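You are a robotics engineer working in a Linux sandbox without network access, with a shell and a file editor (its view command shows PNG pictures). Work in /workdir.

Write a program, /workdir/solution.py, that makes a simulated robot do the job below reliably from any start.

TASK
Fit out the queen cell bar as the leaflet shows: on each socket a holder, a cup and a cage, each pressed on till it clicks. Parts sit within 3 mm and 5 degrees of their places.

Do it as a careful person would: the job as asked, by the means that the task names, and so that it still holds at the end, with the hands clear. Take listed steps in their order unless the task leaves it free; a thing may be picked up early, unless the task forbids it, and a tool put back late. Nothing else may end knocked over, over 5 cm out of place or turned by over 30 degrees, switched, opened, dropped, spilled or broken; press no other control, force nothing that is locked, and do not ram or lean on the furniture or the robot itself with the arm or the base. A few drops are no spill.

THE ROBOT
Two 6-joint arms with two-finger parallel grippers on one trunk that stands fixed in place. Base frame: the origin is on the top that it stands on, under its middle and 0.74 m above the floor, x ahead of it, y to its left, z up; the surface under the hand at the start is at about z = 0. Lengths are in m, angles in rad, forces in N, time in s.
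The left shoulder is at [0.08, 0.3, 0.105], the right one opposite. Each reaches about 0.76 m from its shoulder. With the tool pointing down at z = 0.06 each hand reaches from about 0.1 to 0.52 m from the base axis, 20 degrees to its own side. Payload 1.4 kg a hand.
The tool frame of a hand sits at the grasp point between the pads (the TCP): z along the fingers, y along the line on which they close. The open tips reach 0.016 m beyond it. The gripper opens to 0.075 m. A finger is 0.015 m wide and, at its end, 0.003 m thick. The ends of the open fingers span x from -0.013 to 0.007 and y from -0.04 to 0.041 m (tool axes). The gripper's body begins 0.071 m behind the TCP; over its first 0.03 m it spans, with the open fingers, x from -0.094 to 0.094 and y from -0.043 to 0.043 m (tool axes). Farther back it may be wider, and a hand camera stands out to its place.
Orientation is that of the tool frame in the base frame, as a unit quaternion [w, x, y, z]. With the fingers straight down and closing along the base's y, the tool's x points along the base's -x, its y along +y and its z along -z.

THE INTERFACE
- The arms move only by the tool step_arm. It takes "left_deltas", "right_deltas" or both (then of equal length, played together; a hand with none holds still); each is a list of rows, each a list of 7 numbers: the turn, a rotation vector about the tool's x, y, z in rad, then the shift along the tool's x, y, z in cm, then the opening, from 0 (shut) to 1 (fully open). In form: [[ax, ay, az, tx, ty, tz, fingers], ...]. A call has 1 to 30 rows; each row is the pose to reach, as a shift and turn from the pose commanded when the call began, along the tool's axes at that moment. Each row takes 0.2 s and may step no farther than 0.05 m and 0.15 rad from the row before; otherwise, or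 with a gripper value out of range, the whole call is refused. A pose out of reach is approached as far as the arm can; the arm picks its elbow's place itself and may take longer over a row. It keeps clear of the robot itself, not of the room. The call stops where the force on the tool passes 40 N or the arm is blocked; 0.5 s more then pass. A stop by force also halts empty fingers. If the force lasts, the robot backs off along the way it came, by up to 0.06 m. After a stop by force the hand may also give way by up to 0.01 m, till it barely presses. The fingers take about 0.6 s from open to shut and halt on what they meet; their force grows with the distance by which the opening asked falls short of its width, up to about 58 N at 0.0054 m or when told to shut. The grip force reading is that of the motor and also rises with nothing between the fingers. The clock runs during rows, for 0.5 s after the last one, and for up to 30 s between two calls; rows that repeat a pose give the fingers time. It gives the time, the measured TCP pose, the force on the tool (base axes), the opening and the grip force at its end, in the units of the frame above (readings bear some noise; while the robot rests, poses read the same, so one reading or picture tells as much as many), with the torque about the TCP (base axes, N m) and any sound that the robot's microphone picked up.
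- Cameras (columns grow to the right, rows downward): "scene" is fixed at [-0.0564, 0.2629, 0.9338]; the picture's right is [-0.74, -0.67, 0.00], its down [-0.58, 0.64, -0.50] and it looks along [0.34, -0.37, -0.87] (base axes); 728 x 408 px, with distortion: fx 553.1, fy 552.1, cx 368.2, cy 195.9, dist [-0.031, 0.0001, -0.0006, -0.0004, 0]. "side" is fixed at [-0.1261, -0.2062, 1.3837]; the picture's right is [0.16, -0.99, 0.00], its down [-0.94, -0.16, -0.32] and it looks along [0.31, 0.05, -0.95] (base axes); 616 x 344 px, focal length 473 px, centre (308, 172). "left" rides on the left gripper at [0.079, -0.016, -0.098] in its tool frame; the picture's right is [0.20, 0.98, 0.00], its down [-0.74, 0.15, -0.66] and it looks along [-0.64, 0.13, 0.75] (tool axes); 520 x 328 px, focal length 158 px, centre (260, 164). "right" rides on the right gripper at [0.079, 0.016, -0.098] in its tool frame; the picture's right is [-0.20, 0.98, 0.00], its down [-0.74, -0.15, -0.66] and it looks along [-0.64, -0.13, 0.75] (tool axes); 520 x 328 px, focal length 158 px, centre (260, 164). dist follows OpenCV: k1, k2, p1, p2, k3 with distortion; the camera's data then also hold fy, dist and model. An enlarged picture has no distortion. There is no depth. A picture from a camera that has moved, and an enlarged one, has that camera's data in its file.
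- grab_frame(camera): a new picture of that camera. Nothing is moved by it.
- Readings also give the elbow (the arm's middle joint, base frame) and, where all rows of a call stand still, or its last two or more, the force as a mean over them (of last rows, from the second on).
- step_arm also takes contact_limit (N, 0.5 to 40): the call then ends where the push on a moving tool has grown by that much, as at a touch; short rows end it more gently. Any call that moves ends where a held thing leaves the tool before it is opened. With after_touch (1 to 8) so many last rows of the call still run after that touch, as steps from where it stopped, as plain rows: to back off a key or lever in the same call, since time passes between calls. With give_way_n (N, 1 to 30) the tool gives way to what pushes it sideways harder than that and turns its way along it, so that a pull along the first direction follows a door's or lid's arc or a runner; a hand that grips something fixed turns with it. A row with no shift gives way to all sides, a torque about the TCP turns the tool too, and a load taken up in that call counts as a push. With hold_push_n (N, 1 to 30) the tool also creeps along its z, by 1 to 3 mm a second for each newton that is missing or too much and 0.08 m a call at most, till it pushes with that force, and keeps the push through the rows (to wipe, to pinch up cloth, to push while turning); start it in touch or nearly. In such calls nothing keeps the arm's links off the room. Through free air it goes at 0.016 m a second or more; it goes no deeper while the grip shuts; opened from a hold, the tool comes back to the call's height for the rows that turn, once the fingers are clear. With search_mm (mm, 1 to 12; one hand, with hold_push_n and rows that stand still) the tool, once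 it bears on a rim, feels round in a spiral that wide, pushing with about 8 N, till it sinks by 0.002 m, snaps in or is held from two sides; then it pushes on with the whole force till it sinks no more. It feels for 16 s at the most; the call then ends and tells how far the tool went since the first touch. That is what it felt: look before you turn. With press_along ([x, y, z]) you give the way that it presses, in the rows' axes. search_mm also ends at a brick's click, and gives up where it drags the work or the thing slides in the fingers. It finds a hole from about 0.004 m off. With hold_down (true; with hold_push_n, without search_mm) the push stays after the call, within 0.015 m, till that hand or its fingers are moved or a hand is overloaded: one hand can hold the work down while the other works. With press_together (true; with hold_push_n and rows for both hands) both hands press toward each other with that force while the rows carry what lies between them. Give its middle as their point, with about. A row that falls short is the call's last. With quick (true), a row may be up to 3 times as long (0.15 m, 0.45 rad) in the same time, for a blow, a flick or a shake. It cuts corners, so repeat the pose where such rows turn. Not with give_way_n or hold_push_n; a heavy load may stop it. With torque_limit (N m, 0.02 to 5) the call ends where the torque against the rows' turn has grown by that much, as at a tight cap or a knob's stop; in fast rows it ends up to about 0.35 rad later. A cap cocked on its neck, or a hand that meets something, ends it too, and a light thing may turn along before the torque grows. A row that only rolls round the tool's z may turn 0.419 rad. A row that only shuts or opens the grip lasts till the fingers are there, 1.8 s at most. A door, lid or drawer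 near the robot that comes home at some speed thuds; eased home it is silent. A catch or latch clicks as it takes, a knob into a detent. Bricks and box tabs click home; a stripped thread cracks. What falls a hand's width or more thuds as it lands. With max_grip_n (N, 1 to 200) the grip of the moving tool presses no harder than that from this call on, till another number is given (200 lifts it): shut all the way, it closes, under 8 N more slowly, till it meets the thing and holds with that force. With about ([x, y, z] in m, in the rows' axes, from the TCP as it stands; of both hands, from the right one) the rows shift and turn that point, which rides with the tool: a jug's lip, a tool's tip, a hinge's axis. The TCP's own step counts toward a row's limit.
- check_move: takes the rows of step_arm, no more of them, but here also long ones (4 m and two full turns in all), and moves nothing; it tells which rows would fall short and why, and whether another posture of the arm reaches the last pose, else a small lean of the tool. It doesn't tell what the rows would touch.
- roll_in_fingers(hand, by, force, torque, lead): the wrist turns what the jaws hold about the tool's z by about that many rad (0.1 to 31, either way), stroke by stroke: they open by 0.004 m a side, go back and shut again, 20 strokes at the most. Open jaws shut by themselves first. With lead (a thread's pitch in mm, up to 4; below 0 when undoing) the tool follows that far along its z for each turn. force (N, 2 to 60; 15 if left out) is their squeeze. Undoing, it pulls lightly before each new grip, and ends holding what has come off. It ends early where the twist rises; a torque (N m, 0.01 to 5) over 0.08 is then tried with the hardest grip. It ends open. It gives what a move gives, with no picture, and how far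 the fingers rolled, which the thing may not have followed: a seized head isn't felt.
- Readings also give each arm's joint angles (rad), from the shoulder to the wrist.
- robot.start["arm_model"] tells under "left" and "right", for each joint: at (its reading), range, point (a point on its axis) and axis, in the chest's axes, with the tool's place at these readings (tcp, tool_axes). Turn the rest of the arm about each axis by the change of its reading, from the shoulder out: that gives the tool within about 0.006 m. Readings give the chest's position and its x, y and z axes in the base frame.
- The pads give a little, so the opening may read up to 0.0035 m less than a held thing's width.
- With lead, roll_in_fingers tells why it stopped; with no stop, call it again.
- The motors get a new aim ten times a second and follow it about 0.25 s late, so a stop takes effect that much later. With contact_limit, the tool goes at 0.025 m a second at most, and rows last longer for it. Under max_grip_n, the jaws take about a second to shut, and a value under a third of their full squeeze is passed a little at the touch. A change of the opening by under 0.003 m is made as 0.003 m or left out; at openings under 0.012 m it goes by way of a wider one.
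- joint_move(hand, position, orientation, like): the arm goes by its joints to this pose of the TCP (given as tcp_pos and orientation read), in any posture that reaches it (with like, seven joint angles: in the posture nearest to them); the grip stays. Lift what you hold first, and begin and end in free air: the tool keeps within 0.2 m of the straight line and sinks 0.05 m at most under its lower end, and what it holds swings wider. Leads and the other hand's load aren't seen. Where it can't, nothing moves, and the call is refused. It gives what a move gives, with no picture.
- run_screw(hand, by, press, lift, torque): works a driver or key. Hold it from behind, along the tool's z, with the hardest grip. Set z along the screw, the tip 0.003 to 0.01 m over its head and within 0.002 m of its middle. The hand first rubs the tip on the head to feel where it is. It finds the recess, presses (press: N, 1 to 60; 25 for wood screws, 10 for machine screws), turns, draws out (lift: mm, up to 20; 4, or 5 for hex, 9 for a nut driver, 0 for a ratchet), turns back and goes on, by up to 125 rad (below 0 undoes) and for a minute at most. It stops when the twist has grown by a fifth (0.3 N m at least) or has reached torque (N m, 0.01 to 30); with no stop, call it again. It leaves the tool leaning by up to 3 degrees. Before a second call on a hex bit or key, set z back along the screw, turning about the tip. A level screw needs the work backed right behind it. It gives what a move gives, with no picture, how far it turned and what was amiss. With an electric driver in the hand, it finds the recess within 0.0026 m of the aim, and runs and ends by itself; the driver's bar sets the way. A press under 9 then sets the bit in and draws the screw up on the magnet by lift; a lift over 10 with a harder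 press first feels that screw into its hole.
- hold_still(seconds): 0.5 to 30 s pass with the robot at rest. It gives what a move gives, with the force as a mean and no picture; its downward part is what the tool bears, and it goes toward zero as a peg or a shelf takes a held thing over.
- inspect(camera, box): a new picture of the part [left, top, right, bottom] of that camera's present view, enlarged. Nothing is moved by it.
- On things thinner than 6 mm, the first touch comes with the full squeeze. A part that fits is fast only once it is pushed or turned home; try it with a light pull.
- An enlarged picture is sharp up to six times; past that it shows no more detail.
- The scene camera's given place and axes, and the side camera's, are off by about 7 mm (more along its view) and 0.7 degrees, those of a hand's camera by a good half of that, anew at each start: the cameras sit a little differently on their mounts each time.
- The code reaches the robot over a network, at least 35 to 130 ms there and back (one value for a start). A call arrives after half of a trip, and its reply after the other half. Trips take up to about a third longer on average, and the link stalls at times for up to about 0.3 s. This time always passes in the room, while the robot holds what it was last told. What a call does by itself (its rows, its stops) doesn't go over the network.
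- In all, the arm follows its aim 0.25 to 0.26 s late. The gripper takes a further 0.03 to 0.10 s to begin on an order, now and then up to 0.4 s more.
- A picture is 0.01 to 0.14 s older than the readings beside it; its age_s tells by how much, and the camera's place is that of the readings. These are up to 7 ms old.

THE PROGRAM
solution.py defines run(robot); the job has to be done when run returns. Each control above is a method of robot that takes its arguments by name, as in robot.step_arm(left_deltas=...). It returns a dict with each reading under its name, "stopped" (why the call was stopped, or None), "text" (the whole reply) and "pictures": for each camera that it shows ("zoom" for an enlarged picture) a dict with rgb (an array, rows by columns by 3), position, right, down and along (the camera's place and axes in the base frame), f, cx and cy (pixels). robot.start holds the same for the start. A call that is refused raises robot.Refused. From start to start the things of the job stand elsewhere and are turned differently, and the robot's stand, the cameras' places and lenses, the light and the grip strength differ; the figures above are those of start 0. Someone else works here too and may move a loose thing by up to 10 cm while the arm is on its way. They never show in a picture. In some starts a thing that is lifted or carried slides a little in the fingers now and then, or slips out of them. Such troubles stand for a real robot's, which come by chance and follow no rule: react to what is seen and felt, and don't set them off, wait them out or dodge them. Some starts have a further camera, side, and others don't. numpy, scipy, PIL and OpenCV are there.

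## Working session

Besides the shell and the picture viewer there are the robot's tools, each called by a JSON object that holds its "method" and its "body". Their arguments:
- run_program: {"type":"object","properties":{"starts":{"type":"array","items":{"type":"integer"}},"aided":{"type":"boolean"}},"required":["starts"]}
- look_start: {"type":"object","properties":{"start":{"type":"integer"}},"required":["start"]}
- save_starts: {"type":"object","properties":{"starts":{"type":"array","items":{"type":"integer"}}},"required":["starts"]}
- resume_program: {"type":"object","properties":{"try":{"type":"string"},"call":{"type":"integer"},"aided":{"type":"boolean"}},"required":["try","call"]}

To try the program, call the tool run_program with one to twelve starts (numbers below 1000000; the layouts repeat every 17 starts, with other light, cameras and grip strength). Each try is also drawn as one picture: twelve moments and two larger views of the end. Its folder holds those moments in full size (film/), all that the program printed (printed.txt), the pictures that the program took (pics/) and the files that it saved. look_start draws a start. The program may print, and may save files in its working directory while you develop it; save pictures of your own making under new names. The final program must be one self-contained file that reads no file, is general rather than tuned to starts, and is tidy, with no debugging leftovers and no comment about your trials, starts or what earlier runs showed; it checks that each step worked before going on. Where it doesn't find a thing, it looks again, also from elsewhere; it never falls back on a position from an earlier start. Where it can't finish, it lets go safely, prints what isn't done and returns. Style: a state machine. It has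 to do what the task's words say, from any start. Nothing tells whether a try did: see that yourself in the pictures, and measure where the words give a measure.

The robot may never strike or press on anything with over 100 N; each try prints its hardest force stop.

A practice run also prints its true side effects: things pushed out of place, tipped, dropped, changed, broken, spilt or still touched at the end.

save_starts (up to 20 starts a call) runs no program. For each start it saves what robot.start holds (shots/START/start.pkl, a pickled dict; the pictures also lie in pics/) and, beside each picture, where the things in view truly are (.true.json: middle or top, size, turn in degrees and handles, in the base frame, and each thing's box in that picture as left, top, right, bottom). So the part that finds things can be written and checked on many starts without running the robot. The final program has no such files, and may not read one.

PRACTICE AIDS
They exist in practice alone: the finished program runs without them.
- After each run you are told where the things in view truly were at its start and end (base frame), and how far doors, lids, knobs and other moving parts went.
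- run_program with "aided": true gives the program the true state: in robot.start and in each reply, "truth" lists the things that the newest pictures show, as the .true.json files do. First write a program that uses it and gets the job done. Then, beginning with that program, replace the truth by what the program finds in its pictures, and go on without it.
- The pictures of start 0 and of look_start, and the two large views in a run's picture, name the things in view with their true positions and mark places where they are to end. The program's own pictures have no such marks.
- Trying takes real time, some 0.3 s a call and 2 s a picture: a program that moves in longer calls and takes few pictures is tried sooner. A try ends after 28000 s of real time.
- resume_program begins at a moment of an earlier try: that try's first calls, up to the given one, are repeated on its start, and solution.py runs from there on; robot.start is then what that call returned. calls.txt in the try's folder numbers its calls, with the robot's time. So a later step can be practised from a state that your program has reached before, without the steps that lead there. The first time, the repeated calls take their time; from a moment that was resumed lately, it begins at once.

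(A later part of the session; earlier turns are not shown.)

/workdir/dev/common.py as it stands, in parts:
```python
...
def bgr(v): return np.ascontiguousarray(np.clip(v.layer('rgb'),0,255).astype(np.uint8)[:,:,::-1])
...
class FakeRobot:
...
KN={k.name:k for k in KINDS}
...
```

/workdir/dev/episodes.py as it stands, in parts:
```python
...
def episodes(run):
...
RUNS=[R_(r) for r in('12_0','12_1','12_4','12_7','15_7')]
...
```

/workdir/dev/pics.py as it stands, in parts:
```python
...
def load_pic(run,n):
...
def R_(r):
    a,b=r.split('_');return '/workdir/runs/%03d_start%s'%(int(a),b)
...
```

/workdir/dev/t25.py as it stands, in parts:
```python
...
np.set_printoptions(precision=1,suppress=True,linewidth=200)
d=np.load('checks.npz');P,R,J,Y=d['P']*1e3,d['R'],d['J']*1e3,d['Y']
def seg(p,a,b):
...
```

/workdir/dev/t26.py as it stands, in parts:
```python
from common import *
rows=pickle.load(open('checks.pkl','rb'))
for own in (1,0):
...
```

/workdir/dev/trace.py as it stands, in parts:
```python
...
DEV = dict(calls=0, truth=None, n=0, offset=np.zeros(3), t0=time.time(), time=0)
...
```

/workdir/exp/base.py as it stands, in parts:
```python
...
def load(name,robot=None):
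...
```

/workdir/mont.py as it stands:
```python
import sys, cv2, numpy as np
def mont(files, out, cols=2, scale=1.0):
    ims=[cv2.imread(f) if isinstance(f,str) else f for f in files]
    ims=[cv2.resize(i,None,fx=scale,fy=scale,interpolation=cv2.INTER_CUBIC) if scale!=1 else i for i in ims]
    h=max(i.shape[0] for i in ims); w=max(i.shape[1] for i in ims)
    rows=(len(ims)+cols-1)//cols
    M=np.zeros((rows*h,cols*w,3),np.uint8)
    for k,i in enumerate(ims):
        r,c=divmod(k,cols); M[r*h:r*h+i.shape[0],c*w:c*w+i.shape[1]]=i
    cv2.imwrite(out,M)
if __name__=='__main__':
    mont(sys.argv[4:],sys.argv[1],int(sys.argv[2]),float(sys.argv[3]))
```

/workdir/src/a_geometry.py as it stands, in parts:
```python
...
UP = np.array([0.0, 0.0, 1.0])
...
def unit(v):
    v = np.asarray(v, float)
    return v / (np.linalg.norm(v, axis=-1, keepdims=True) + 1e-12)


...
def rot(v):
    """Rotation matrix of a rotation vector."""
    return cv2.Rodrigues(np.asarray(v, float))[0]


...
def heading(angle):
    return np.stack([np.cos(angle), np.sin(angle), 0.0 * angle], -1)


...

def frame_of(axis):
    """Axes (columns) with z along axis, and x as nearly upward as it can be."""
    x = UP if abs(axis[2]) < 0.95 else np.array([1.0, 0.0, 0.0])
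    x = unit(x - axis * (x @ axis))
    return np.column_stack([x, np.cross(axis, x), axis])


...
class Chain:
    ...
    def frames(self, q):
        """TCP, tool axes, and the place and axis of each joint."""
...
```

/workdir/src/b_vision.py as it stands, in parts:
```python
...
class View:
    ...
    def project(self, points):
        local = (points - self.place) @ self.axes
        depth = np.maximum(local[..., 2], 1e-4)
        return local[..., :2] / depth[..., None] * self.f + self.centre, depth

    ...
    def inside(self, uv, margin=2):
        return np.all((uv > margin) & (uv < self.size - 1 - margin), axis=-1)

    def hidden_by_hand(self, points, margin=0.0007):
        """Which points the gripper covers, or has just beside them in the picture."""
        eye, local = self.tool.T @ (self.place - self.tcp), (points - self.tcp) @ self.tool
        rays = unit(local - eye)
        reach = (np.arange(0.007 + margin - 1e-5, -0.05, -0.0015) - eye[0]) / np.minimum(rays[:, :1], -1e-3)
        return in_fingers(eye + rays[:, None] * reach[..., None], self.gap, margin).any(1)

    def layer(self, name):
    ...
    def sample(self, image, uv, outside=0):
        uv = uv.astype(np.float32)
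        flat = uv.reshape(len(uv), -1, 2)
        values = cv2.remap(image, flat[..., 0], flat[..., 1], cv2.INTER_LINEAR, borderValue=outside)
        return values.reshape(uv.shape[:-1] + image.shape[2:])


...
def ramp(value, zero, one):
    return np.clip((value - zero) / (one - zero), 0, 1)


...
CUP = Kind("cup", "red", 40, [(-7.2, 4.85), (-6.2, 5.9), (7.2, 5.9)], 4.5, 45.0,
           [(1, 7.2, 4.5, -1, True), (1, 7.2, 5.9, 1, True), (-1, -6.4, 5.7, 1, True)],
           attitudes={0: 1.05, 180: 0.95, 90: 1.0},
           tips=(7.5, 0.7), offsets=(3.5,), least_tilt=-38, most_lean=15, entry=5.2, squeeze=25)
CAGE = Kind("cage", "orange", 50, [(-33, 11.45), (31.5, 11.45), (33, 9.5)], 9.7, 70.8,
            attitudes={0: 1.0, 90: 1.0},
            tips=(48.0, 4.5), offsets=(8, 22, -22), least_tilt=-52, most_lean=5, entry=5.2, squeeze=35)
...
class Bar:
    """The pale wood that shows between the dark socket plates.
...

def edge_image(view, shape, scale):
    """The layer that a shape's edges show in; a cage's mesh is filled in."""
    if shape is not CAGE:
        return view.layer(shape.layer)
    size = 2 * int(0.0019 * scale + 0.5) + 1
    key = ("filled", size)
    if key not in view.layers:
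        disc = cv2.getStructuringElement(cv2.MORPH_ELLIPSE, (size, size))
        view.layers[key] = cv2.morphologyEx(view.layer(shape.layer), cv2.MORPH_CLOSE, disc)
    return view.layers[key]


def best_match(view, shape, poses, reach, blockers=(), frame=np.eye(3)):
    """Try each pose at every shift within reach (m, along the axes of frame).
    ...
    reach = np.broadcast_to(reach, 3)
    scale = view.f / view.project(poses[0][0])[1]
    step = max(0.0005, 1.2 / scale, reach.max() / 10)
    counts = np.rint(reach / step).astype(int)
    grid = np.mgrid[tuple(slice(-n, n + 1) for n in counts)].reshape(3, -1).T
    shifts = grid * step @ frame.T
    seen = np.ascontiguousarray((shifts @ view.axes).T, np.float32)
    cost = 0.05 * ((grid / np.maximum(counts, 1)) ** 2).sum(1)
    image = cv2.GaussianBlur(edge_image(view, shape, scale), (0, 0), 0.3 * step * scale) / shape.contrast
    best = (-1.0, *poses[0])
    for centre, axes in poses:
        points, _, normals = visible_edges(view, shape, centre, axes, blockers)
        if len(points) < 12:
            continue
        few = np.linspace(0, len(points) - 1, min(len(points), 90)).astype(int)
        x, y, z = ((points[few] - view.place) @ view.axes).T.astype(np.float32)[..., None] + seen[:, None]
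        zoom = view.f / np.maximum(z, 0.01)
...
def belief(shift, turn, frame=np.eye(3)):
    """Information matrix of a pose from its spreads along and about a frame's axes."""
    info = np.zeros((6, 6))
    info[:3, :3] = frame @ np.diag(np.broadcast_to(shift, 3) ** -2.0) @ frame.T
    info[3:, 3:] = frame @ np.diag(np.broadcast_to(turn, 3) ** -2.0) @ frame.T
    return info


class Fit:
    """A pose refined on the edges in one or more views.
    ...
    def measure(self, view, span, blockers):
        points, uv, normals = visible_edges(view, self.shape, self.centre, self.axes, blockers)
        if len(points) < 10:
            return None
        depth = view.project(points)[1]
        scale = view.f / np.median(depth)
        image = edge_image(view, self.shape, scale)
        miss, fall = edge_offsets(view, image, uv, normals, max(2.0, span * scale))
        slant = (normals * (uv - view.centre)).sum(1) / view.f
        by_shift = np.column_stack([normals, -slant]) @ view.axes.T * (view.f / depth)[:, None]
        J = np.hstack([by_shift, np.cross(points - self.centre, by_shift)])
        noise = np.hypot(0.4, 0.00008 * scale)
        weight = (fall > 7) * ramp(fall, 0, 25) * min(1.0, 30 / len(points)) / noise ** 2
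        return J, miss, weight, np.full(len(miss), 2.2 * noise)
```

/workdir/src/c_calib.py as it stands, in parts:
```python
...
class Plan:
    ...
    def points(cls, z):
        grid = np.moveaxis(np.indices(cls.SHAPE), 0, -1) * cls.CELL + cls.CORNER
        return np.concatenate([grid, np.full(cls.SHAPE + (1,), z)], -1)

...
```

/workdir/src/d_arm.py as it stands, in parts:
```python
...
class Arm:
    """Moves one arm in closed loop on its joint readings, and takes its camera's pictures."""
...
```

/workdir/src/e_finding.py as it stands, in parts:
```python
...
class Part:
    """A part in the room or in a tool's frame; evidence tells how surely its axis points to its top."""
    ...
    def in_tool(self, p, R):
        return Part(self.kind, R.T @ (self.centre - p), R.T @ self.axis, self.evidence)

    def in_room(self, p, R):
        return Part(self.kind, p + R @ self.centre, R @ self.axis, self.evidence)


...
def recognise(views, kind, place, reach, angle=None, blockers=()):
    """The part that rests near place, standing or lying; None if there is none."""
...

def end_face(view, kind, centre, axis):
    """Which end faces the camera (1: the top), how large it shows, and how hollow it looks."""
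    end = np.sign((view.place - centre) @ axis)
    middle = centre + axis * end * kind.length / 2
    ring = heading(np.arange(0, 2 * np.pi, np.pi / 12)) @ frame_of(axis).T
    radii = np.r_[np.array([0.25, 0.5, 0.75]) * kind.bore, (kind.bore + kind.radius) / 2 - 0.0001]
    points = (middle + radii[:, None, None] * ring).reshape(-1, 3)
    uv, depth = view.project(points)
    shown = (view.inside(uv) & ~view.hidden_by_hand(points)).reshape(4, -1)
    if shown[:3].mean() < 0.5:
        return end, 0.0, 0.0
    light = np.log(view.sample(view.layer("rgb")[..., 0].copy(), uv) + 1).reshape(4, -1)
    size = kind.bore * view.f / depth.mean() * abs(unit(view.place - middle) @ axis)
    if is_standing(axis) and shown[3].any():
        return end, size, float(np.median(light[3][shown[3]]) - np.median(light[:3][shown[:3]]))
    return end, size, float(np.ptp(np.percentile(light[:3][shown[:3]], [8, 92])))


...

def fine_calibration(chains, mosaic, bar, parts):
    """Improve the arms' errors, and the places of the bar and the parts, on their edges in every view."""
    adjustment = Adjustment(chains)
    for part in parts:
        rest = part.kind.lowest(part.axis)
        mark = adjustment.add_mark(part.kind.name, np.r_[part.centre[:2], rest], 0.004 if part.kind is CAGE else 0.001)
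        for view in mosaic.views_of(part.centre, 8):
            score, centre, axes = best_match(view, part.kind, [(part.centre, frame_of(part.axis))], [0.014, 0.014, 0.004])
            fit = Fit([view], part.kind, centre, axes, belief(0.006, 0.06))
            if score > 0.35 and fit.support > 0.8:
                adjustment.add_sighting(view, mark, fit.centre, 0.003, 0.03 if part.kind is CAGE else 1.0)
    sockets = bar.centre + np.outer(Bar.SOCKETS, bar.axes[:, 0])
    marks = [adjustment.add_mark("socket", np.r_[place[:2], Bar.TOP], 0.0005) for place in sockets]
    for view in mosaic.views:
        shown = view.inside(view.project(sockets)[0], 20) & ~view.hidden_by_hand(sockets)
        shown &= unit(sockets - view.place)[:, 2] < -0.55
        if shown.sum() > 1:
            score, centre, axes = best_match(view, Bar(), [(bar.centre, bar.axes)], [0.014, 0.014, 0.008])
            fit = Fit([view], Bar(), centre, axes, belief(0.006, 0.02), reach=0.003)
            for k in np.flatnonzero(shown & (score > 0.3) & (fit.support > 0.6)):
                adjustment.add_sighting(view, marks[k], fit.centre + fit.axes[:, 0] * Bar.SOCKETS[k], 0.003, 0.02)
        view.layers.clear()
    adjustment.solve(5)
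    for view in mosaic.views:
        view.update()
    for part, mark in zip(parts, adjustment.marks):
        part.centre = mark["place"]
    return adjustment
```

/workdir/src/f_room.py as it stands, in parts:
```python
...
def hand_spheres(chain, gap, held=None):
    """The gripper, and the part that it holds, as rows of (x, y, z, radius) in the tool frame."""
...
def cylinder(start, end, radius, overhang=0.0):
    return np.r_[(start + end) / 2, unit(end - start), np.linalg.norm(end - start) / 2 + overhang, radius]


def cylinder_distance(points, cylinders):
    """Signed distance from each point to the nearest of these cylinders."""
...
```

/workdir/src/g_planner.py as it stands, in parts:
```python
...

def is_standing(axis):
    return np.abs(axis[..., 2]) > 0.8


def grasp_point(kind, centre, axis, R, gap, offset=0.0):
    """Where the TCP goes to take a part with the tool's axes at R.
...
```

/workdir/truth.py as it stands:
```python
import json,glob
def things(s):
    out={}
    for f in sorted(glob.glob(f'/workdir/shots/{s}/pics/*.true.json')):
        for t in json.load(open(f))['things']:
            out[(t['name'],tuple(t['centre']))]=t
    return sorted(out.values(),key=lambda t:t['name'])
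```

View /workdir/v/a.png

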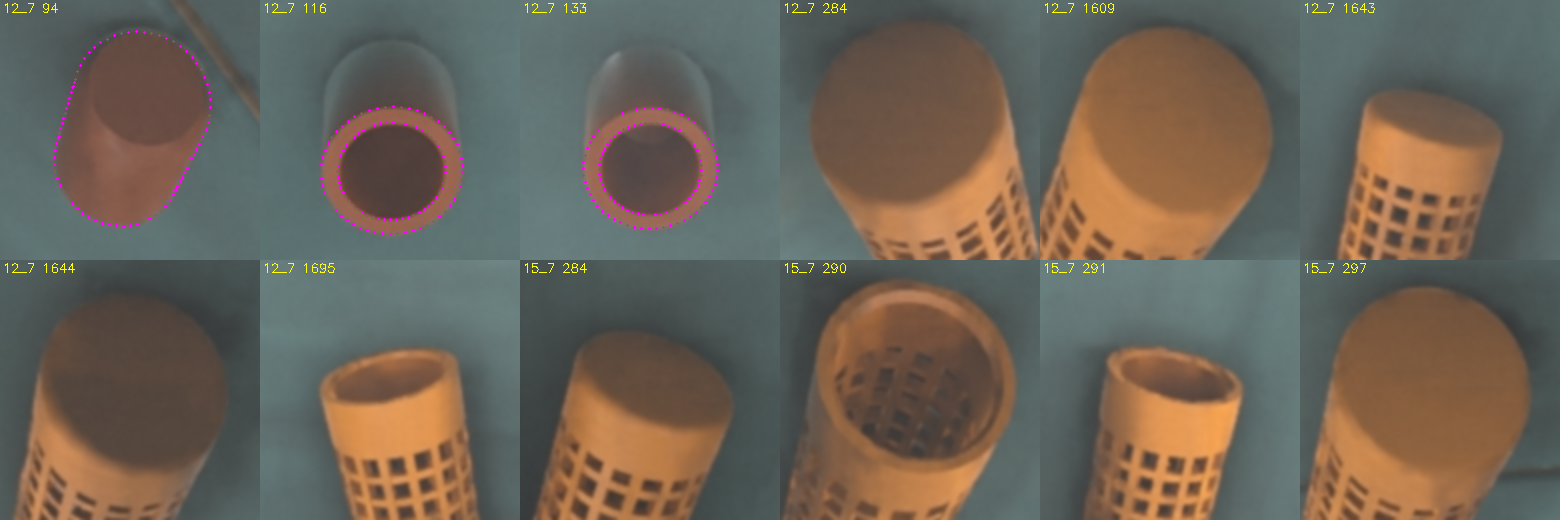

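```bash
cd /workdir; python3 - <<'E'
p='src/e_finding.py';s=open(p).read()
a=s.index('def end_face(');b=s.index('def fine_calibration')
s=s[:a]+'''def lightness(view, points, blur=0.0):
    """Log brightness at these points of the room; NaN where they don't show."""
    flat = points.reshape(-1, 3)
    uv, image = view.project(flat)[0], view.layer("rgb")[..., 0].copy()
    light = np.log(view.sample(cv2.GaussianBlur(image, (0, 0), blur) if blur else image, uv) + 1)
    return np.ma.array(light, mask=~view.inside(uv) | view.hidden_by_hand(flat)).reshape(points.shape[:-1])


def top_evidence(fit):
    """From -1 to 1: positive if the fit's axis points to the part's top."""
    view, kind, axis = fit.views[0], fit.shape, fit.axis
    sight = view.place - fit.centre
    scale = view.f / view.project(fit.centre)[1]
    if kind is CAGE and not is_standing(axis):
        # The mesh comes close to the closed top; the open foot has a long smooth collar.
        facing = unit(sight - axis * (sight @ axis))
        out = np.array([rot(axis * angle) @ facing for angle in np.linspace(-0.6, 0.6, 9)])
        heights = np.outer([1, -1], np.linspace(0.0235, 0.029, 8))
        light = lightness(view, fit.centre + heights[..., None, None] * axis + out * kind.radius)
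        rough = np.abs(np.diff(light, axis=1)).mean((1, 2)).filled(0.02) + 0.003
        return float(np.clip(np.log(rough[0] / rough[1]), -1, 1) * ramp(scale, 500, 2500))
    # A cup is open at its top and a cage at its foot: see whether the end that shows is hollow.
    end = np.sign(sight @ axis)
    radii = np.r_[np.array([0.25, 0.5, 0.75]) * kind.bore, (kind.bore + kind.radius) / 2 - 0.0001]
    size = kind.bore * scale * abs(unit(sight) @ axis)
    ring = heading(np.arange(0, 2 * np.pi, np.pi / 12)) @ frame_of(axis).T
    light = lightness(view, fit.centre + axis * end * kind.length / 2 + radii[:, None, None] * ring, size / 16)
    inner, rim = light[:3].compressed(), light[3].compressed()
    if len(inner) < 36 or len(rim) < 8:
        return 0.0
    hollow = (np.median(rim) - np.median(inner)) / 0.16 if is_standing(axis) else np.ptp(np.percentile(inner, [8, 92])) / 0.055
    return float(end * ramp(size, 1.5, 12.0) * np.clip(hollow - 1, -1, 1) * (1 if kind is CUP else -1))


'''+s[b:]
open(p,'w').write(s)
p='src/b_vision.py';s=open(p).read()
s=s.replace("[(1, 7.2, 4.5, -1, True), (1, 7.2, 5.9, 1, True)","[(1, 7.2, 4.5, -1, True), (1, 7.2, 5.75, 1, True)")
open(p,'w').write(s)
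E
cd dev; cat > t34.py <<'E'
from pics import *
rows=pickle.load(open('approach.pkl','rb'))
for r,n,k,tag,c,tilt,t in rows:
    if k=='holder' or k=='cage' and tilt==0 and n>500: continue
    v,d=load_pic(R_(r),n);kind=KN[k];exp=d['extra'][1]
    s=recognise([v],kind,exp,0.016)
    if s:
        f=Fit([v],kind,s.centre,frame_of(s.axis),belief(.002,.03))
        print('%s %d %s t%d sup%.2f end%d ev%.2f'%(r,n,k,tilt,f.support,np.sign((v.place-s.centre)@s.axis),s.evidence),end=' | ')
E
python3 t34.py
```

```text
12_7 92 cup t90 sup0.98 end-1 ev0.17 | 12_7 93 cup t90 sup0.99 end1 ev1.00 | 12_7 94 cup t90 sup0.95 end-1 ev0.36 | 12_7 95 cup t90 sup0.96 end1 ev1.00 | 12_7 96 cup t90 sup0.98 end-1 ev0.16 | 12_7 97 cup t90 sup1.00 end1 ev1.00 | 12_7 101 cup t90 sup0.87 end1 ev1.00 | 12_7 102 cup t90 sup0.97 end1 ev1.00 | 12_7 106 cup t90 sup1.00 end1 ev1.00 | 12_7 110 cup t90 sup0.90 end1 ev1.00 | 12_7 116 cup t0 sup0.52 end1 ev1.00 | 12_7 117 cup t90 sup1.00 end1 ev1.00 | 12_7 123 cup t90 sup1.00 end1 ev1.00 | 12_7 131 cup t0 sup0.50 end1 ev1.00 | 12_7 132 cup t0 sup0.51 end1 ev1.00 | 12_7 133 cup t0 sup0.49 end1 ev1.00 | 12_7 152 cup t0 sup0.50 end1 ev1.00 | 12_7 153 cup t90 sup0.94 end-1 ev0.56 | 12_7 154 cup t90 sup0.92 end-1 ev0.63 | 12_7 160 cup t90 sup1.00 end1 ev1.00 | 12_7 161 cup t0 sup0.52 end1 ev1.00 | 12_7 184 cup t90 sup0.99 end1 ev0.83 | 12_7 185 cup t90 sup1.00 end1 ev1.00 | 12_7 186 cup t90 sup1.00 end1 ev0.81 | 12_7 187 cup t90 sup0.94 end-1 ev0.22 | 12_7 188 cup t90 sup0.91 end-1 ev0.24 | 12_7 194 cup t90 sup1.00 end1 ev1.00 | 12_7 201 cup t0 sup0.50 end1 ev1.00 | 12_7 220 cup t90 sup0.91 end-1 ev0.20 | 12_7 226 cup t90 sup0.99 end1 ev0.51 | 12_7 233 cup t0 sup0.50 end1 ev1.00 | 12_7 252 cup t90 sup1.00 end1 ev0.82 | 12_7 253 cup t90 sup0.83 end-1 ev0.00 | 12_7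 261 cup t0 sup0.52 end1 ev1.00 | 12_7 284 cage t90 sup0.99 end1 ev1.00 | 12_7 290 cage t0 sup1.00 end1 ev1.00 | 12_7 358 cage t0 sup1.00 end1 ev1.00 | 12_7 432 cage t0 sup0.98 end1 ev1.00 | 12_7 498 cage t0 sup1.00 end1 ev1.00 | 12_7 1609 cage t90 sup1.00 end1 ev0.17 | 12_7 1643 cage t90 sup0.94 end1 ev0.16 | 12_7 1644 cage t90 sup1.00 end1 ev0.12 | 12_7 1695 cage t90 sup1.00 end-1 ev0.42 | 15_7 284 cage t90 sup0.94 end1 ev0.16 | 15_7 290 cage t90 sup0.96 end-1 ev0.31 | 15_7 291 cage t90 sup1.00 end-1 ev0.23 | 15_7 297 cage t90 sup1.00 end1 ev0.01 | 15_7 303 cage t0 sup1.00 end1 ev1.00 | 
```

```bash
cd /workdir/dev; cat > t36.py <<'E'
from pics import *
rows=pickle.load(open('approach.pkl','rb'));ims=[]
for r,n,k,tag,c,tilt,t in rows:
    if not(k=='cage' and tilt==90): continue
    v,d=load_pic(R_(r),n);kind=KN[k];s=recognise([v],kind,d['extra'][1],0.016)
    axis=s.axis;sight=v.place-s.centre;facing=unit(sight-axis*(sight@axis))
    out=np.array([rot(axis*a)@facing for a in np.linspace(-.9,.9,80)]);h=np.arange(-.035,.035,.0002)
    P=s.centre+h[:,None,None]*axis+out*kind.radius
    im=v.sample(bgr(v),v.project(P)[0]).transpose(1,0,2).copy()
    for x in range(0,350,25): im[:4,x]=255
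    ims.append(im)
mont(ims,'/workdir/v/a.png',3,1)
E
python3 t36.py
```

```text
(no output)
```

View /workdir/v/a.png

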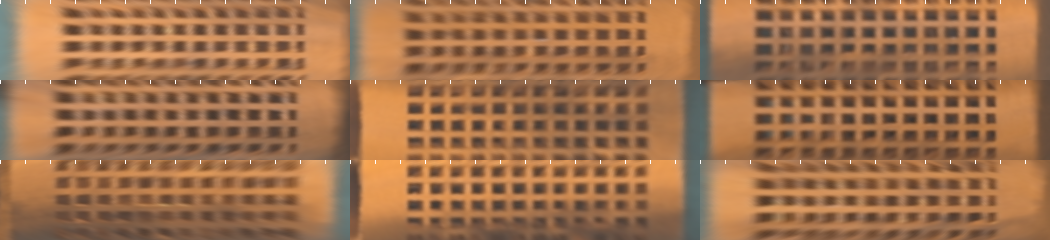

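```bash
cd /workdir; python3 - <<'E'
p='src/e_finding.py';s=open(p).read()
a=s.index('def lightness(');b=s.index('def fine_calibration')
s=s[:a]+'''def top_evidence(fit):
    """From -1 to 1, positive if the fit's axis points to the part's top: a cup's open end, a cage's closed one."""
    view, kind, axis = fit.views[0], fit.shape, fit.axis
    end = np.sign((view.place - fit.centre) @ axis)
    middle = fit.centre + axis * end * kind.length / 2
    radii = np.r_[np.array([0.25, 0.5, 0.75]) * kind.bore, (kind.bore + kind.radius) / 2 - 0.0001]
    face = (radii[:, None, None] * heading(np.arange(0, 2 * np.pi, np.pi / 12))).reshape(-1, 3)
    points = middle + face @ frame_of(axis).T
    uv, depth = view.project(points)
    shown = view.inside(uv) & ~view.hidden_by_hand(points)
    rim = np.arange(len(face)) >= 72
    if (shown & ~rim).sum() < 36 or (shown & rim).sum() < 8:
        return 0.0
    size = kind.bore * view.f / depth.mean() * abs(unit(view.place - middle) @ axis)
    light = np.log(view.sample(cv2.GaussianBlur(view.layer("rgb")[..., 0], (0, 0), 0.1 + size / 16), uv) + 1)
    if is_standing(axis):
        hollow = (np.median(light[shown & rim]) - np.median(light[shown & ~rim])) / 0.16
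    else:
        plane, inner = face[shown & ~rim] + UP, light[shown & ~rim]
        uneven = inner - plane @ np.linalg.lstsq(plane, inner, rcond=None)[0]
        hollow = np.ptp(np.percentile(uneven, [8, 92])) / (0.04 if kind is CUP else 0.08)
    DEV_H[:] = [size, hollow]  # DEV
    return float(end * ramp(size, 1.5, 12.0) * np.clip(np.log(max(hollow, 0.1)) * 1.5, -1, 1) * (1 if kind is CUP else -1))
DEV_H = [0, 0]  # DEV


'''+s[b:]
open(p,'w').write(s)
p='src/b_vision.py';s=open(p).read()
s=s.replace('''def edge_image(view, shape, scale):
    """The layer that a shape's edges show in; a cage's mesh is filled in."""
    if shape is not CAGE:
        return view.layer(shape.layer)''','''def edge_image(view, shape, axes, scale):
    """The layer that a shape's edges show in; a cage's mesh is filled in."""
    if shape is not CAGE:
        return view.layer("cream" if shape is CUP and is_standing(axes[:, 2]) else shape.layer)''')
s=s.replace("edge_image(view, shape, scale), (0, 0)","edge_image(view, shape, poses[0][1], scale), (0, 0)").replace("edge_image(view, self.shape, scale)","edge_image(view, self.shape, self.axes, scale)")
open(p,'w').write(s)
s=open('src/g_planner.py').read()
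s=s.replace('''def is_standing(axis):
    return np.abs(axis[..., 2]) > 0.8


''','');open('src/g_planner.py','w').write(s)
s=open('src/a_geometry.py').read()
s=s.replace('''def frame_of(axis):''','''def is_standing(axis):
    return np.abs(axis[..., 2]) > 0.8


def frame_of(axis):''');open('src/a_geometry.py','w').write(s)
E
cd dev; sed -i "s/end%d ev%.2f'%(\(.*\),s.evidence)/end%d sz%.0f h%.2f'%(\1,*DEV_H)/" t34.py; python3 t34.py
```

```text
12_7 92 cup t90 sup0.98 end1 sz24 h1.74 | 12_7 93 cup t90 sup0.99 end1 sz24 h1.83 | 12_7 94 cup t90 sup0.95 end-1 sz24 h0.30 | 12_7 95 cup t90 sup0.96 end1 sz24 h2.54 | 12_7 96 cup t90 sup0.98 end1 sz23 h1.81 | 12_7 97 cup t90 sup1.00 end1 sz24 h2.73 | 12_7 101 cup t90 sup0.87 end1 sz21 h2.26 | 12_7 102 cup t90 sup0.97 end1 sz22 h1.91 | 12_7 106 cup t90 sup1.00 end1 sz23 h2.27 | 12_7 110 cup t90 sup0.90 end1 sz21 h2.31 | 12_7 116 cup t0 sup1.00 end1 sz24 h3.88 | 12_7 117 cup t90 sup1.00 end1 sz15 h2.31 | 12_7 123 cup t90 sup1.00 end1 sz23 h2.29 | 12_7 131 cup t0 sup1.00 end1 sz23 h3.70 | 12_7 132 cup t0 sup1.00 end1 sz24 h3.83 | 12_7 133 cup t0 sup0.98 end1 sz23 h3.57 | 12_7 152 cup t0 sup1.00 end1 sz23 h3.89 | 12_7 153 cup t90 sup0.94 end-1 sz10 h0.40 | 12_7 154 cup t90 sup0.92 end-1 sz10 h0.40 | 12_7 160 cup t90 sup1.00 end1 sz24 h2.32 | 12_7 161 cup t0 sup1.00 end1 sz24 h3.92 | 12_7 184 cup t90 sup0.99 end1 sz23 h1.96 | 12_7 185 cup t90 sup1.00 end1 sz23 h2.10 | 12_7 186 cup t90 sup1.00 end1 sz23 h1.66 | 12_7 187 cup t90 sup0.94 end-1 sz11 h0.38 | 12_7 188 cup t90 sup0.91 end-1 sz10 h0.47 | 12_7 194 cup t90 sup1.00 end1 sz24 h2.19 | 12_7 201 cup t0 sup1.00 end1 sz23 h3.75 | 12_7 220 cup t90 sup0.91 end-1 sz10 h0.45 | 12_7 226 cup t90 sup0.99 end1 sz24 h1.89 | 12_7 233 cup t0 sup0.98 end1 sz23 h3.56 | 12_7 252 cup t90 sup1.00 end1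 sz10 h2.21 | 12_7 253 cup t90 sup0.83 end-1 sz0 h2.50 | 12_7 261 cup t0 sup0.99 end1 sz23 h3.59 | 12_7 284 cage t90 sup0.99 end1 sz35 h0.21 | 12_7 290 cage t0 sup1.00 end1 sz34 h-0.28 | 12_7 358 cage t0 sup1.00 end1 sz33 h-0.25 | 12_7 432 cage t0 sup0.98 end1 sz33 h-0.33 | 12_7 498 cage t0 sup1.00 end1 sz33 h-0.26 | 12_7 1609 cage t90 sup1.00 end1 sz32 h0.32 | 12_7 1643 cage t90 sup0.94 end1 sz9 h0.56 | 12_7 1644 cage t90 sup1.00 end1 sz33 h0.61 | 12_7 1695 cage t90 sup1.00 end-1 sz9 h1.45 | 15_7 284 cage t90 sup0.94 end1 sz16 h0.80 | 15_7 290 cage t90 sup0.96 end-1 sz35 h2.49 | 15_7 291 cage t90 sup1.00 end-1 sz10 h1.54 | 15_7 297 cage t90 sup1.00 end1 sz36 h0.24 | 15_7 303 cage t0 sup1.00 end1 sz35 h-0.39 | 
```

```bash
cd /workdir; python3 - <<'E'
p='src/e_finding.py';s=open(p).read()
s=s.replace('''        uneven = inner - plane @ np.linalg.lstsq(plane, inner, rcond=None)[0]
        hollow = np.ptp(np.percentile(uneven, [8, 92])) / (0.04 if kind is CUP else 0.08)
''','''        shading = plane @ np.linalg.lstsq(plane, inner, rcond=None)[0]
        hollow = np.ptp(np.percentile([inner, inner - shading], [8, 92], axis=1), axis=0).min() / (0.05 if kind is CUP else 0.085)
''').replace("np.array([0.25, 0.5, 0.75]) * kind.bore","np.array([0.25, 0.5, 0.72]) * kind.bore").replace("0.1 + size / 16","0.1 + size / 24")
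open(p,'w').write(s)
E
cd dev; python3 t34.py | tr '|' '\n' | grep t90 | awk '{print $2,$3,$6,$7,$8}' | tr '\n' '|'; echo; cat > t37.py <<'E'
from episodes import *
# anchored bias with the present models: refit the last follow picture
from collections import defaultdict
def refit(run,n):
    v,d=load_pic(run,n);k=d['shape'];ax=d['axes'][:,2]
    if is_standing(ax): ax=UP*np.sign(ax[2])
    slope=.004 if is_standing(ax) or k is not CAGE else .03
    _,c,A=best_match(v,k,[(d['centre'],frame_of(ax))],[.002,.002,.002])
    f=Fit([v],k,c,A,belief([.01,.01,.002],[slope,slope,.1]),expected=d['centre'])
    h=Part(k,f.centre,f.axis).in_tool(v.tcp,v.tool);h.centre[1]=0;h.axis=unit(h.axis*[1,0,1]);return h,f
if __name__=='__main__':
  for run in RUNS:
    for e in episodes(run):
        if not e['marks']: continue
        h,f=refit(run,e['follow']);E=[]
        if h.kind is CAGE and not e['follow']<600: continue
        for tag,nh,ns,sock,T,tilt in e['marks']:
            if nh>(e['pressed'] or 1e9): break
            v,d=load_pic(run,nh);_,ds=load_pic(run,ns)
            p=h.in_room(v.tcp,v.tool);seat=ds['centre']+UP*(h.kind.seat-Bar.TOP)
            E.append(v.tool.T@((p.centre-seat)*1e3-T))
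        if E: print(run[-8:],e['follow'],h.kind.name,'sup %.2f'%f.support,len(E),np.mean(E,0))
E
python3 t37.py
```

```text
92 cup end-1 sz24 h0.41|93 cup end1 sz24 h1.38|94 cup end-1 sz24 h0.26|95 cup end1 sz24 h1.79|96 cup end-1 sz23 h0.52|97 cup end1 sz24 h2.18|101 cup end1 sz21 h1.73|102 cup end1 sz22 h1.42|106 cup end1 sz23 h1.71|110 cup end1 sz21 h1.65|117 cup end1 sz15 h1.79|123 cup end1 sz23 h1.65|153 cup end-1 sz10 h0.38|154 cup end-1 sz10 h0.30|160 cup end1 sz24 h1.56|184 cup end1 sz23 h1.38|185 cup end1 sz23 h1.41|186 cup end1 sz23 h1.09|187 cup end-1 sz11 h0.36|188 cup end-1 sz10 h0.37|194 cup end1 sz24 h1.68|220 cup end-1 sz10 h0.39|226 cup end1 sz24 h1.28|252 cup end1 sz10 h1.71|253 cup end-1 sz0 h2.04|284 cage end1 sz35 h0.22|1609 cage end1 sz32 h0.33|1643 cage end1 sz9 h0.51|1644 cage end1 sz33 h0.60|1695 cage end-1 sz9 h1.35|284 cage end1 sz16 h0.79|290 cage end-1 sz35 h2.04|291 cage end-1 sz10 h1.40|297 cage end1 sz36 h0.25|
2_start0 4 holder sup 0.74 2 [ 0.24  0.16 -1.46]
2_start0 22 holder sup 0.78 4 [-0.31 -0.58 -0.96]
2_start1 4 holder sup 0.75 2 [ 0.29 -0.25 -1.07]
2_start1 25 holder sup 0.64 2 [-0.01 -0.43 -0.23]
2_start1 46 holder sup 0.79 2 [-0.13 -0.41 -0.46]
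2_start1 64 holder sup 0.75 2 [-0.35 -0.13 -0.98]
2_start1 110 holder sup 0.76 3 [-0.26 -0.38 -0.54]
2_start4 4 holder sup 0.76 2 [ 0.6  -0.03 -1.58]
2_start4 111 holder sup 0.65 5 [ 0.96 -0.08 -0.19]
2_start4 165 holder sup 0.69 3 [ 0.46  0.66 -0.4 ]
2_start7 4 holder sup 0.74 2 [-0.04 -0.26 -1.22]
2_start7 21 holder sup 0.71 2 [-0.45  0.28 -0.83]
2_start7 39 holder sup 0.68 2 [-0.57  0.29 -0.53]
2_start7 57 holder sup 0.71 2 [-0.51  0.79 -0.6 ]
2_start7 77 holder sup 0.68 2 [ 0.14  0.42 -0.89]
2_start7 136 cup sup 0.76 2 [ 2.19  0.66 -3.55]
2_start7 164 cup sup 0.76 5 [ 2.09 -0.48 -3.66]
2_start7 204 cup sup 0.78 2 [ 0.66  0.46 -3.49]
2_start7 236 cup sup 0.83 2 [ 1.52  0.48 -3.04]
2_start7 264 cup sup 0.83 4 [ 1.1   0.24 -2.88]
2_start7 293 cage sup 0.97 4 [ 2.11 -0.2  -1.3 ]
2_start7 361 cage sup 1.00 5 [ 0.98 -0.03 -0.93]
2_start7 435 cage sup 0.97 5 [ 0.88  0.34 -1.31]
2_start7 501 cage sup 0.99 5 [ 0.85  0.35 -1.07]
2_start7 563 cage sup 0.98 5 [ 0.45  0.7  -0.68]
5_start7 306 cage sup 0.98 2 [-0.39  0.13 -0.58]
```

```bash
cd /workdir; sed -i 's/(1, 7.2, 4.5, -1, True), (1, 7.2, 5.75, 1, True)/(1, 7.2, 4.6, -1, True), (1, 7.2, 5.9, 1, True)/' src/b_vision.py; sed -i 's/(0.05 if kind is CUP else 0.085)/(0.04 if kind is CUP else 0.085)/' src/e_finding.py; cd dev; sed -i "s/len(E),np.mean(E,0))/len(E),np.mean(E,0),'vs old',(h.centre-anchor(run,e).centre)*1e3, 'h',h.centre*1e3,'g%.0f'%np.degrees(np.arctan2(h.axis[0],-h.axis[2])))/; s/not e\['follow'\]<600/not e['follow']<1200/" t37.py; python3 t37.py | grep -v holder; python3 pics.py 12_7 136 164 236 293 361 435 c3
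```

```text
2_start7 136 cup sup 0.75 2 [ 0.48  0.66 -1.14] vs old [ 0.14  0.   -0.2 ] h [ 2.58  0.   16.82] g0
2_start7 164 cup sup 0.77 5 [ 0.39 -0.48 -1.42] vs old [ 1.    0.   -1.29] h [ 1.85  0.   14.53] g-0
2_start7 204 cup sup 0.78 2 [-1.09  0.46 -1.04] vs old [-0.27  0.    0.38] h [ 1.24  0.   17.53] g0
2_start7 236 cup sup 0.83 2 [-0.23  0.48 -0.66] vs old [ 0.89  0.   -1.12] h [ 0.03  0.   15.87] g0
2_start7 264 cup sup 0.84 4 [-0.65  0.24 -0.52] vs old [ 0.18  0.   -0.25] h [-0.7   0.   16.31] g0
2_start7 293 cage sup 0.97 4 [ 2.11 -0.2  -1.3 ] vs old [ 0.43  0.   -0.59] h [ 0.72  0.   31.15] g-0
2_start7 361 cage sup 1.00 5 [ 0.98 -0.03 -0.93] vs old [ 0.43  0.   -0.59] h [ 0.58  0.   31.26] g-1
2_start7 435 cage sup 0.97 5 [ 0.88  0.34 -1.31] vs old [ 0.37  0.   -0.51] h [ 1.39  0.   30.53] g-1
2_start7 501 cage sup 0.99 5 [ 0.85  0.35 -1.07] vs old [ 0.42  0.   -0.57] h [ 0.46  0.   31.12] g-1
2_start7 563 cage sup 0.98 5 [ 0.45  0.7  -0.68] vs old [ 0.39  0.   -0.53] h [ 1.62  0.   31.76] g-1
2_start7 641 cage sup 0.99 2 [-0.81 -0.58  0.27] vs old [ 0.35  0.   -0.49] h [ 0.8   0.   31.86] g-1
2_start7 699 cage sup 0.99 3 [-0.65  0.14 -0.82] vs old [ 0.37  0.   -0.5 ] h [ 0.74  0.   30.23] g-1
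2_start7 766 cage sup 1.00 4 [-0.66  0.12 -0.85] vs old [ 0.41  0.   -0.56] h [ 0.91  0.   31.9 ] g-1
2_start7 822 cage sup 0.91 2 [-0.82  0.28 -0.84] vs old [ 0.49  0.   -0.66] h [ 0.55  0.   31.6 ] g-1
2_start7 890 cage sup 0.98 2 [-1.52  0.   -0.56] vs old [ 0.42  0.   -0.57] h [ 0.68  0.   31.91] g-1
2_start7 950 cage sup 0.97 5 [-0.92 -0.08 -0.87] vs old [ 0.46  0.   -0.6 ] h [-0.05  0.   29.82] g-0
2_start7 1010 cage sup 0.97 3 [-0.12 -0.06 -0.36] vs old [ 0.43  0.   -0.58] h [ 1.1   0.   31.43] g-0
2_start7 1066 cage sup 0.97 3 [-1.09 -0.04 -0.41] vs old [ 0.42  0.   -0.58] h [ 0.86  0.   31.45] g-1
2_start7 1130 cage sup 1.00 5 [-1.08  0.06 -0.66] vs old [ 0.4   0.   -0.55] h [ 1.63  0.   30.38] g-1
2_start7 1192 cage sup 0.99 5 [ 1.5   0.19 -0.36] vs old [ 0.42  0.   -0.57] h [ 1.19  0.   32.48] g-1
5_start7 306 cage sup 0.98 2 [-0.39  0.13 -0.58] vs old [ 0.26  0.   -0.38] h [ 0.85  0.   32.06] g-1
```

View /workdir/v/a.png

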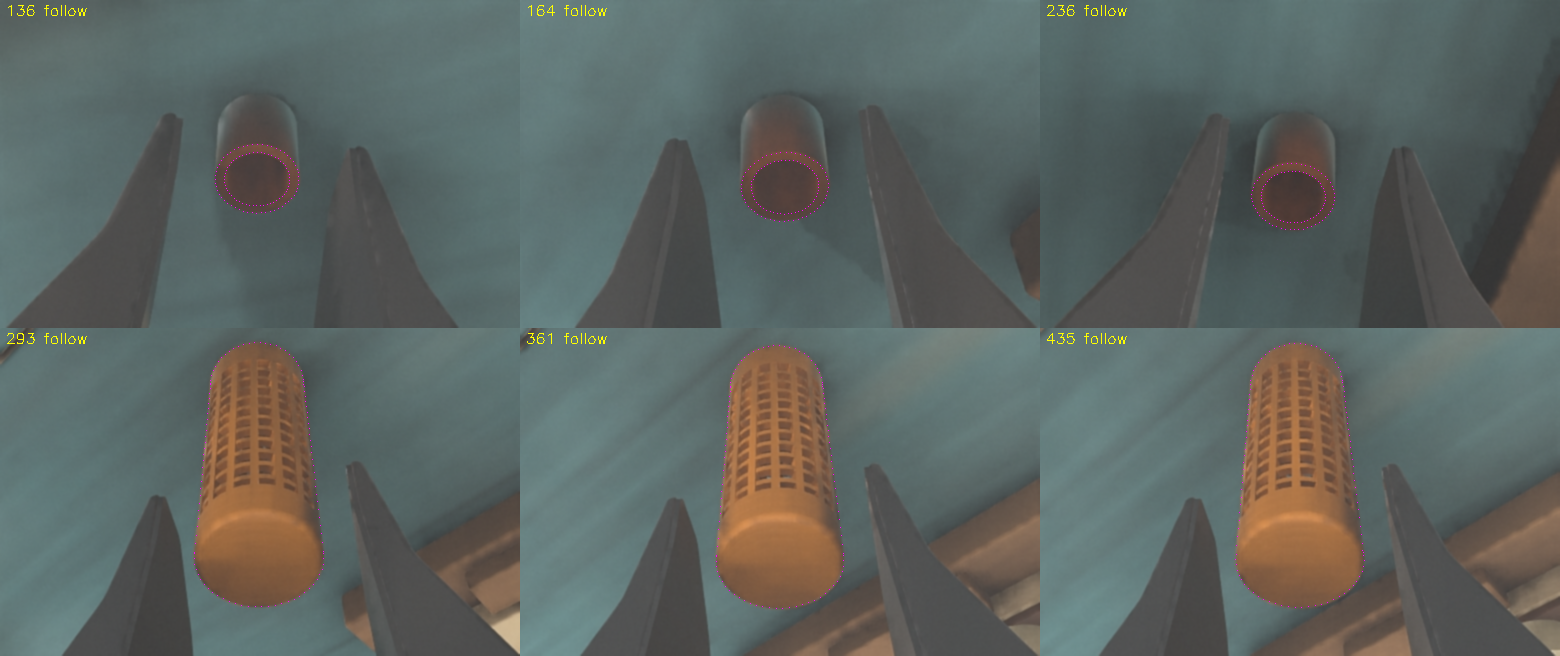

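```bash
cd /workdir/dev; ls -la checks.* selfx.npy; python3 - <<'E'
import numpy as np,pickle
z=np.load('checks.npz');print({k:z[k].shape for k in z})
d=pickle.load(open('checks.pkl','rb'));print(type(d),len(d),[type(x) for x in d[:3]]);
from collections import Counter
import re
o=d[0] if isinstance(d,tuple) else d
print(Counter(re.sub(r'[-\d.]+','#',x[-1])[:330] for x in o).most_common(6))
E
```

```text
-rw-r--r-- 1 agent agent 2747270 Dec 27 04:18 checks.npz
-rw-r--r-- 1 agent agent 3156248 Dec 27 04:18 checks.pkl
-rw-r--r-- 1 agent agent     552 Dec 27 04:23 selfx.npy
{'P': (9502, 3), 'R': (9502, 3, 3), 'J': (9502, 6, 3), 'Y': (9502,), 'Q': (9502, 6)}
<class 'list'> 10169 [<class 'tuple'>, <class 'tuple'>, <class 'tuple'>]
[('every row is in reach', 7944), ("left hand would fall short: row # (row #: the arm would meet the robot's body; short by # m and # rad; no clear posture reaches the last pose from here)", 447), ("right hand would fall short: row # (row #: the arm would meet the robot's body; short by # m and # rad; no clear posture reaches the last pose from here)", 421), ("right hand would fall short: row # (row #: the arm would meet the robot's body; short by # m and # rad; no clear posture reaches the last pose from here; it does with the tool turned by [#, #, #] rad about the base axes)", 347), ("left hand would fall short: row # (row #: the arm would meet the robot's body; short by # m and # rad; no clear posture reaches the last pose from here; it does with the tool turned by [#, #, #] rad about the base axes)", 343), ('left hand would fall short: row # (row #: joint # at its end (# is at the shoulder); short by # m and # rad; another posture of the arm reaches the last pose)', 169)]
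```

```bash
cd /workdir/dev; cat > t38.py <<'E'
from common import *
o=pickle.load(open('checks.pkl','rb'))
arms={h:Arm(FakeRobot(1),h) for h in('right','left')}
D=[];Y=[]
for side,arm in arms.items():
    rows=[x for x in o if x[0]==side];q=np.array([x[1] for x in rows]);bad=np.array(['no clear posture' in x[4] and "robot's body" in x[4] for x in rows])
    sp=hand_spheres(arm.chain,.035);p,R,J,_=arm.chain.frames(q)
    hand=p[:,None]+sp[:,:3]@R.swapaxes(1,2)
    links=np.array([[0,0,1],[0,1,0],[1/3,2/3,0],[2/3,1/3,0],[1,0,0]])@J[:,2:5]
    P=np.concatenate([hand,links],1);rad=np.r_[sp[:,3],.04,.04,.035,.035,.04]
    ok=(P[...,2]-rad).min(1)>-.001
    def d(c): return (cylinder_distance(P,c)-rad).min(1)
    b=[a.chain.base for a in arms.values()]
    up,off=(J[:,2]-J[:,1])[:,None],hand-J[:,1:2];sh=np.clip((off*up).sum(-1,keepdims=True)/(up**2).sum(-1,keepdims=True),0,1)
    own=(np.linalg.norm(off-sh*up,axis=-1)-sp[:,3]).min(1)
    D.append(np.c_[d([cylinder(x,x+UP*.15,.043) for x in b]),d([cylinder(x,x+UP*.08,.043) for x in b]),d([cylinder(np.array([-.012,0,0]),np.array([-.012,0,.8]),.04)]),d([cylinder(np.array([.005,-.3,.035]),np.array([.005,.3,.035]),.025)]),own-.035][ok]);Y.append(bad[ok])
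D=np.vstack(D);Y=np.concatenate(Y);print(len(Y),Y.mean())
for a in(0,.012,.02):
  for bm in (0,.01,.02):
    m=np.minimum.reduce([D[:,0],D[:,1]-a,D[:,2],D[:,3]-bm,D[:,4]])
    print(a,bm,' '.join('%d/%d'%(Y[(m>lo)&(m<=hi)].sum(),((m>lo)&(m<=hi)).sum()) for lo,hi in((-1,-.01),(-.01,0),(0,.005),(.005,.01),(.01,.02),(.02,.03),(.03,1))))
E
python3 t38.py
```

```text
Traceback (most recent call last):
  File "/workdir/dev/t38.py", line 7, in <module>
    sp=hand_spheres(arm.chain,.035);p,R,J,_=arm.chain.frames(q)
                                            ~~~~~~~~~~~~~~~~^^^
  File "/workdir/src/a_geometry.py", line 121, in frames
    corners = self.shoulder + np.cumsum(self.links * np.exp(-1j * pitches), -1)
                                        ~~~~~~~~~~~^~~~~~~~~~~~~~~~~~~~~~~
ValueError: operands could not be broadcast together with shapes (3,) (0,) 
```

```bash
cd /workdir/dev; python3 -c "
import pickle;o=pickle.load(open('checks.pkl','rb'));print(o[0])" | cut -c1-200; sed -i 's/^o=pickle.load.*/o=[x[1:] if len(x)==6 else x for x in pickle.load(open("checks.pkl","rb"))]/' t38.py
```

```text
(1, 'right', array([-0.96213319,  0.16106768,  1.9002288 ,  1.08029617,  1.57079633,
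       -0.17176384]), array([ 0.20438265, -0.52000313,  0.06307046]), array([[-0.7035829 ,  0.71061319,  0.        ],
       [ 0.71061319,  0.7035829 ,  0.        ],
       [ 0.        ,  0.        , -1.        ]]), 'every row is in reach')
```

```bash
cd /workdir/dev; python3 t38.py
```

```text
8933 0.13869920519422366
0 0 822/1173 183/402 70/216 75/243 51/532 24/549 14/5818
0 0.01 829/1196 185/408 73/222 73/266 49/526 19/548 11/5767
0 0.02 846/1238 183/449 74/231 67/250 43/531 15/534 11/5700
0.012 0 835/1186 187/414 64/214 72/241 44/525 24/551 13/5802
0.012 0.01 842/1209 189/419 67/221 69/263 43/520 19/550 10/5751
0.012 0.02 859/1251 186/458 67/228 65/250 37/525 15/537 10/5684
0.02 0 875/1230 174/408 76/245 47/225 35/519 24/559 8/5747
0.02 0.01 881/1252 177/413 79/251 43/247 35/515 19/558 5/5697
0.02 0.02 897/1292 174/453 79/257 39/233 29/522 16/545 5/5631
```

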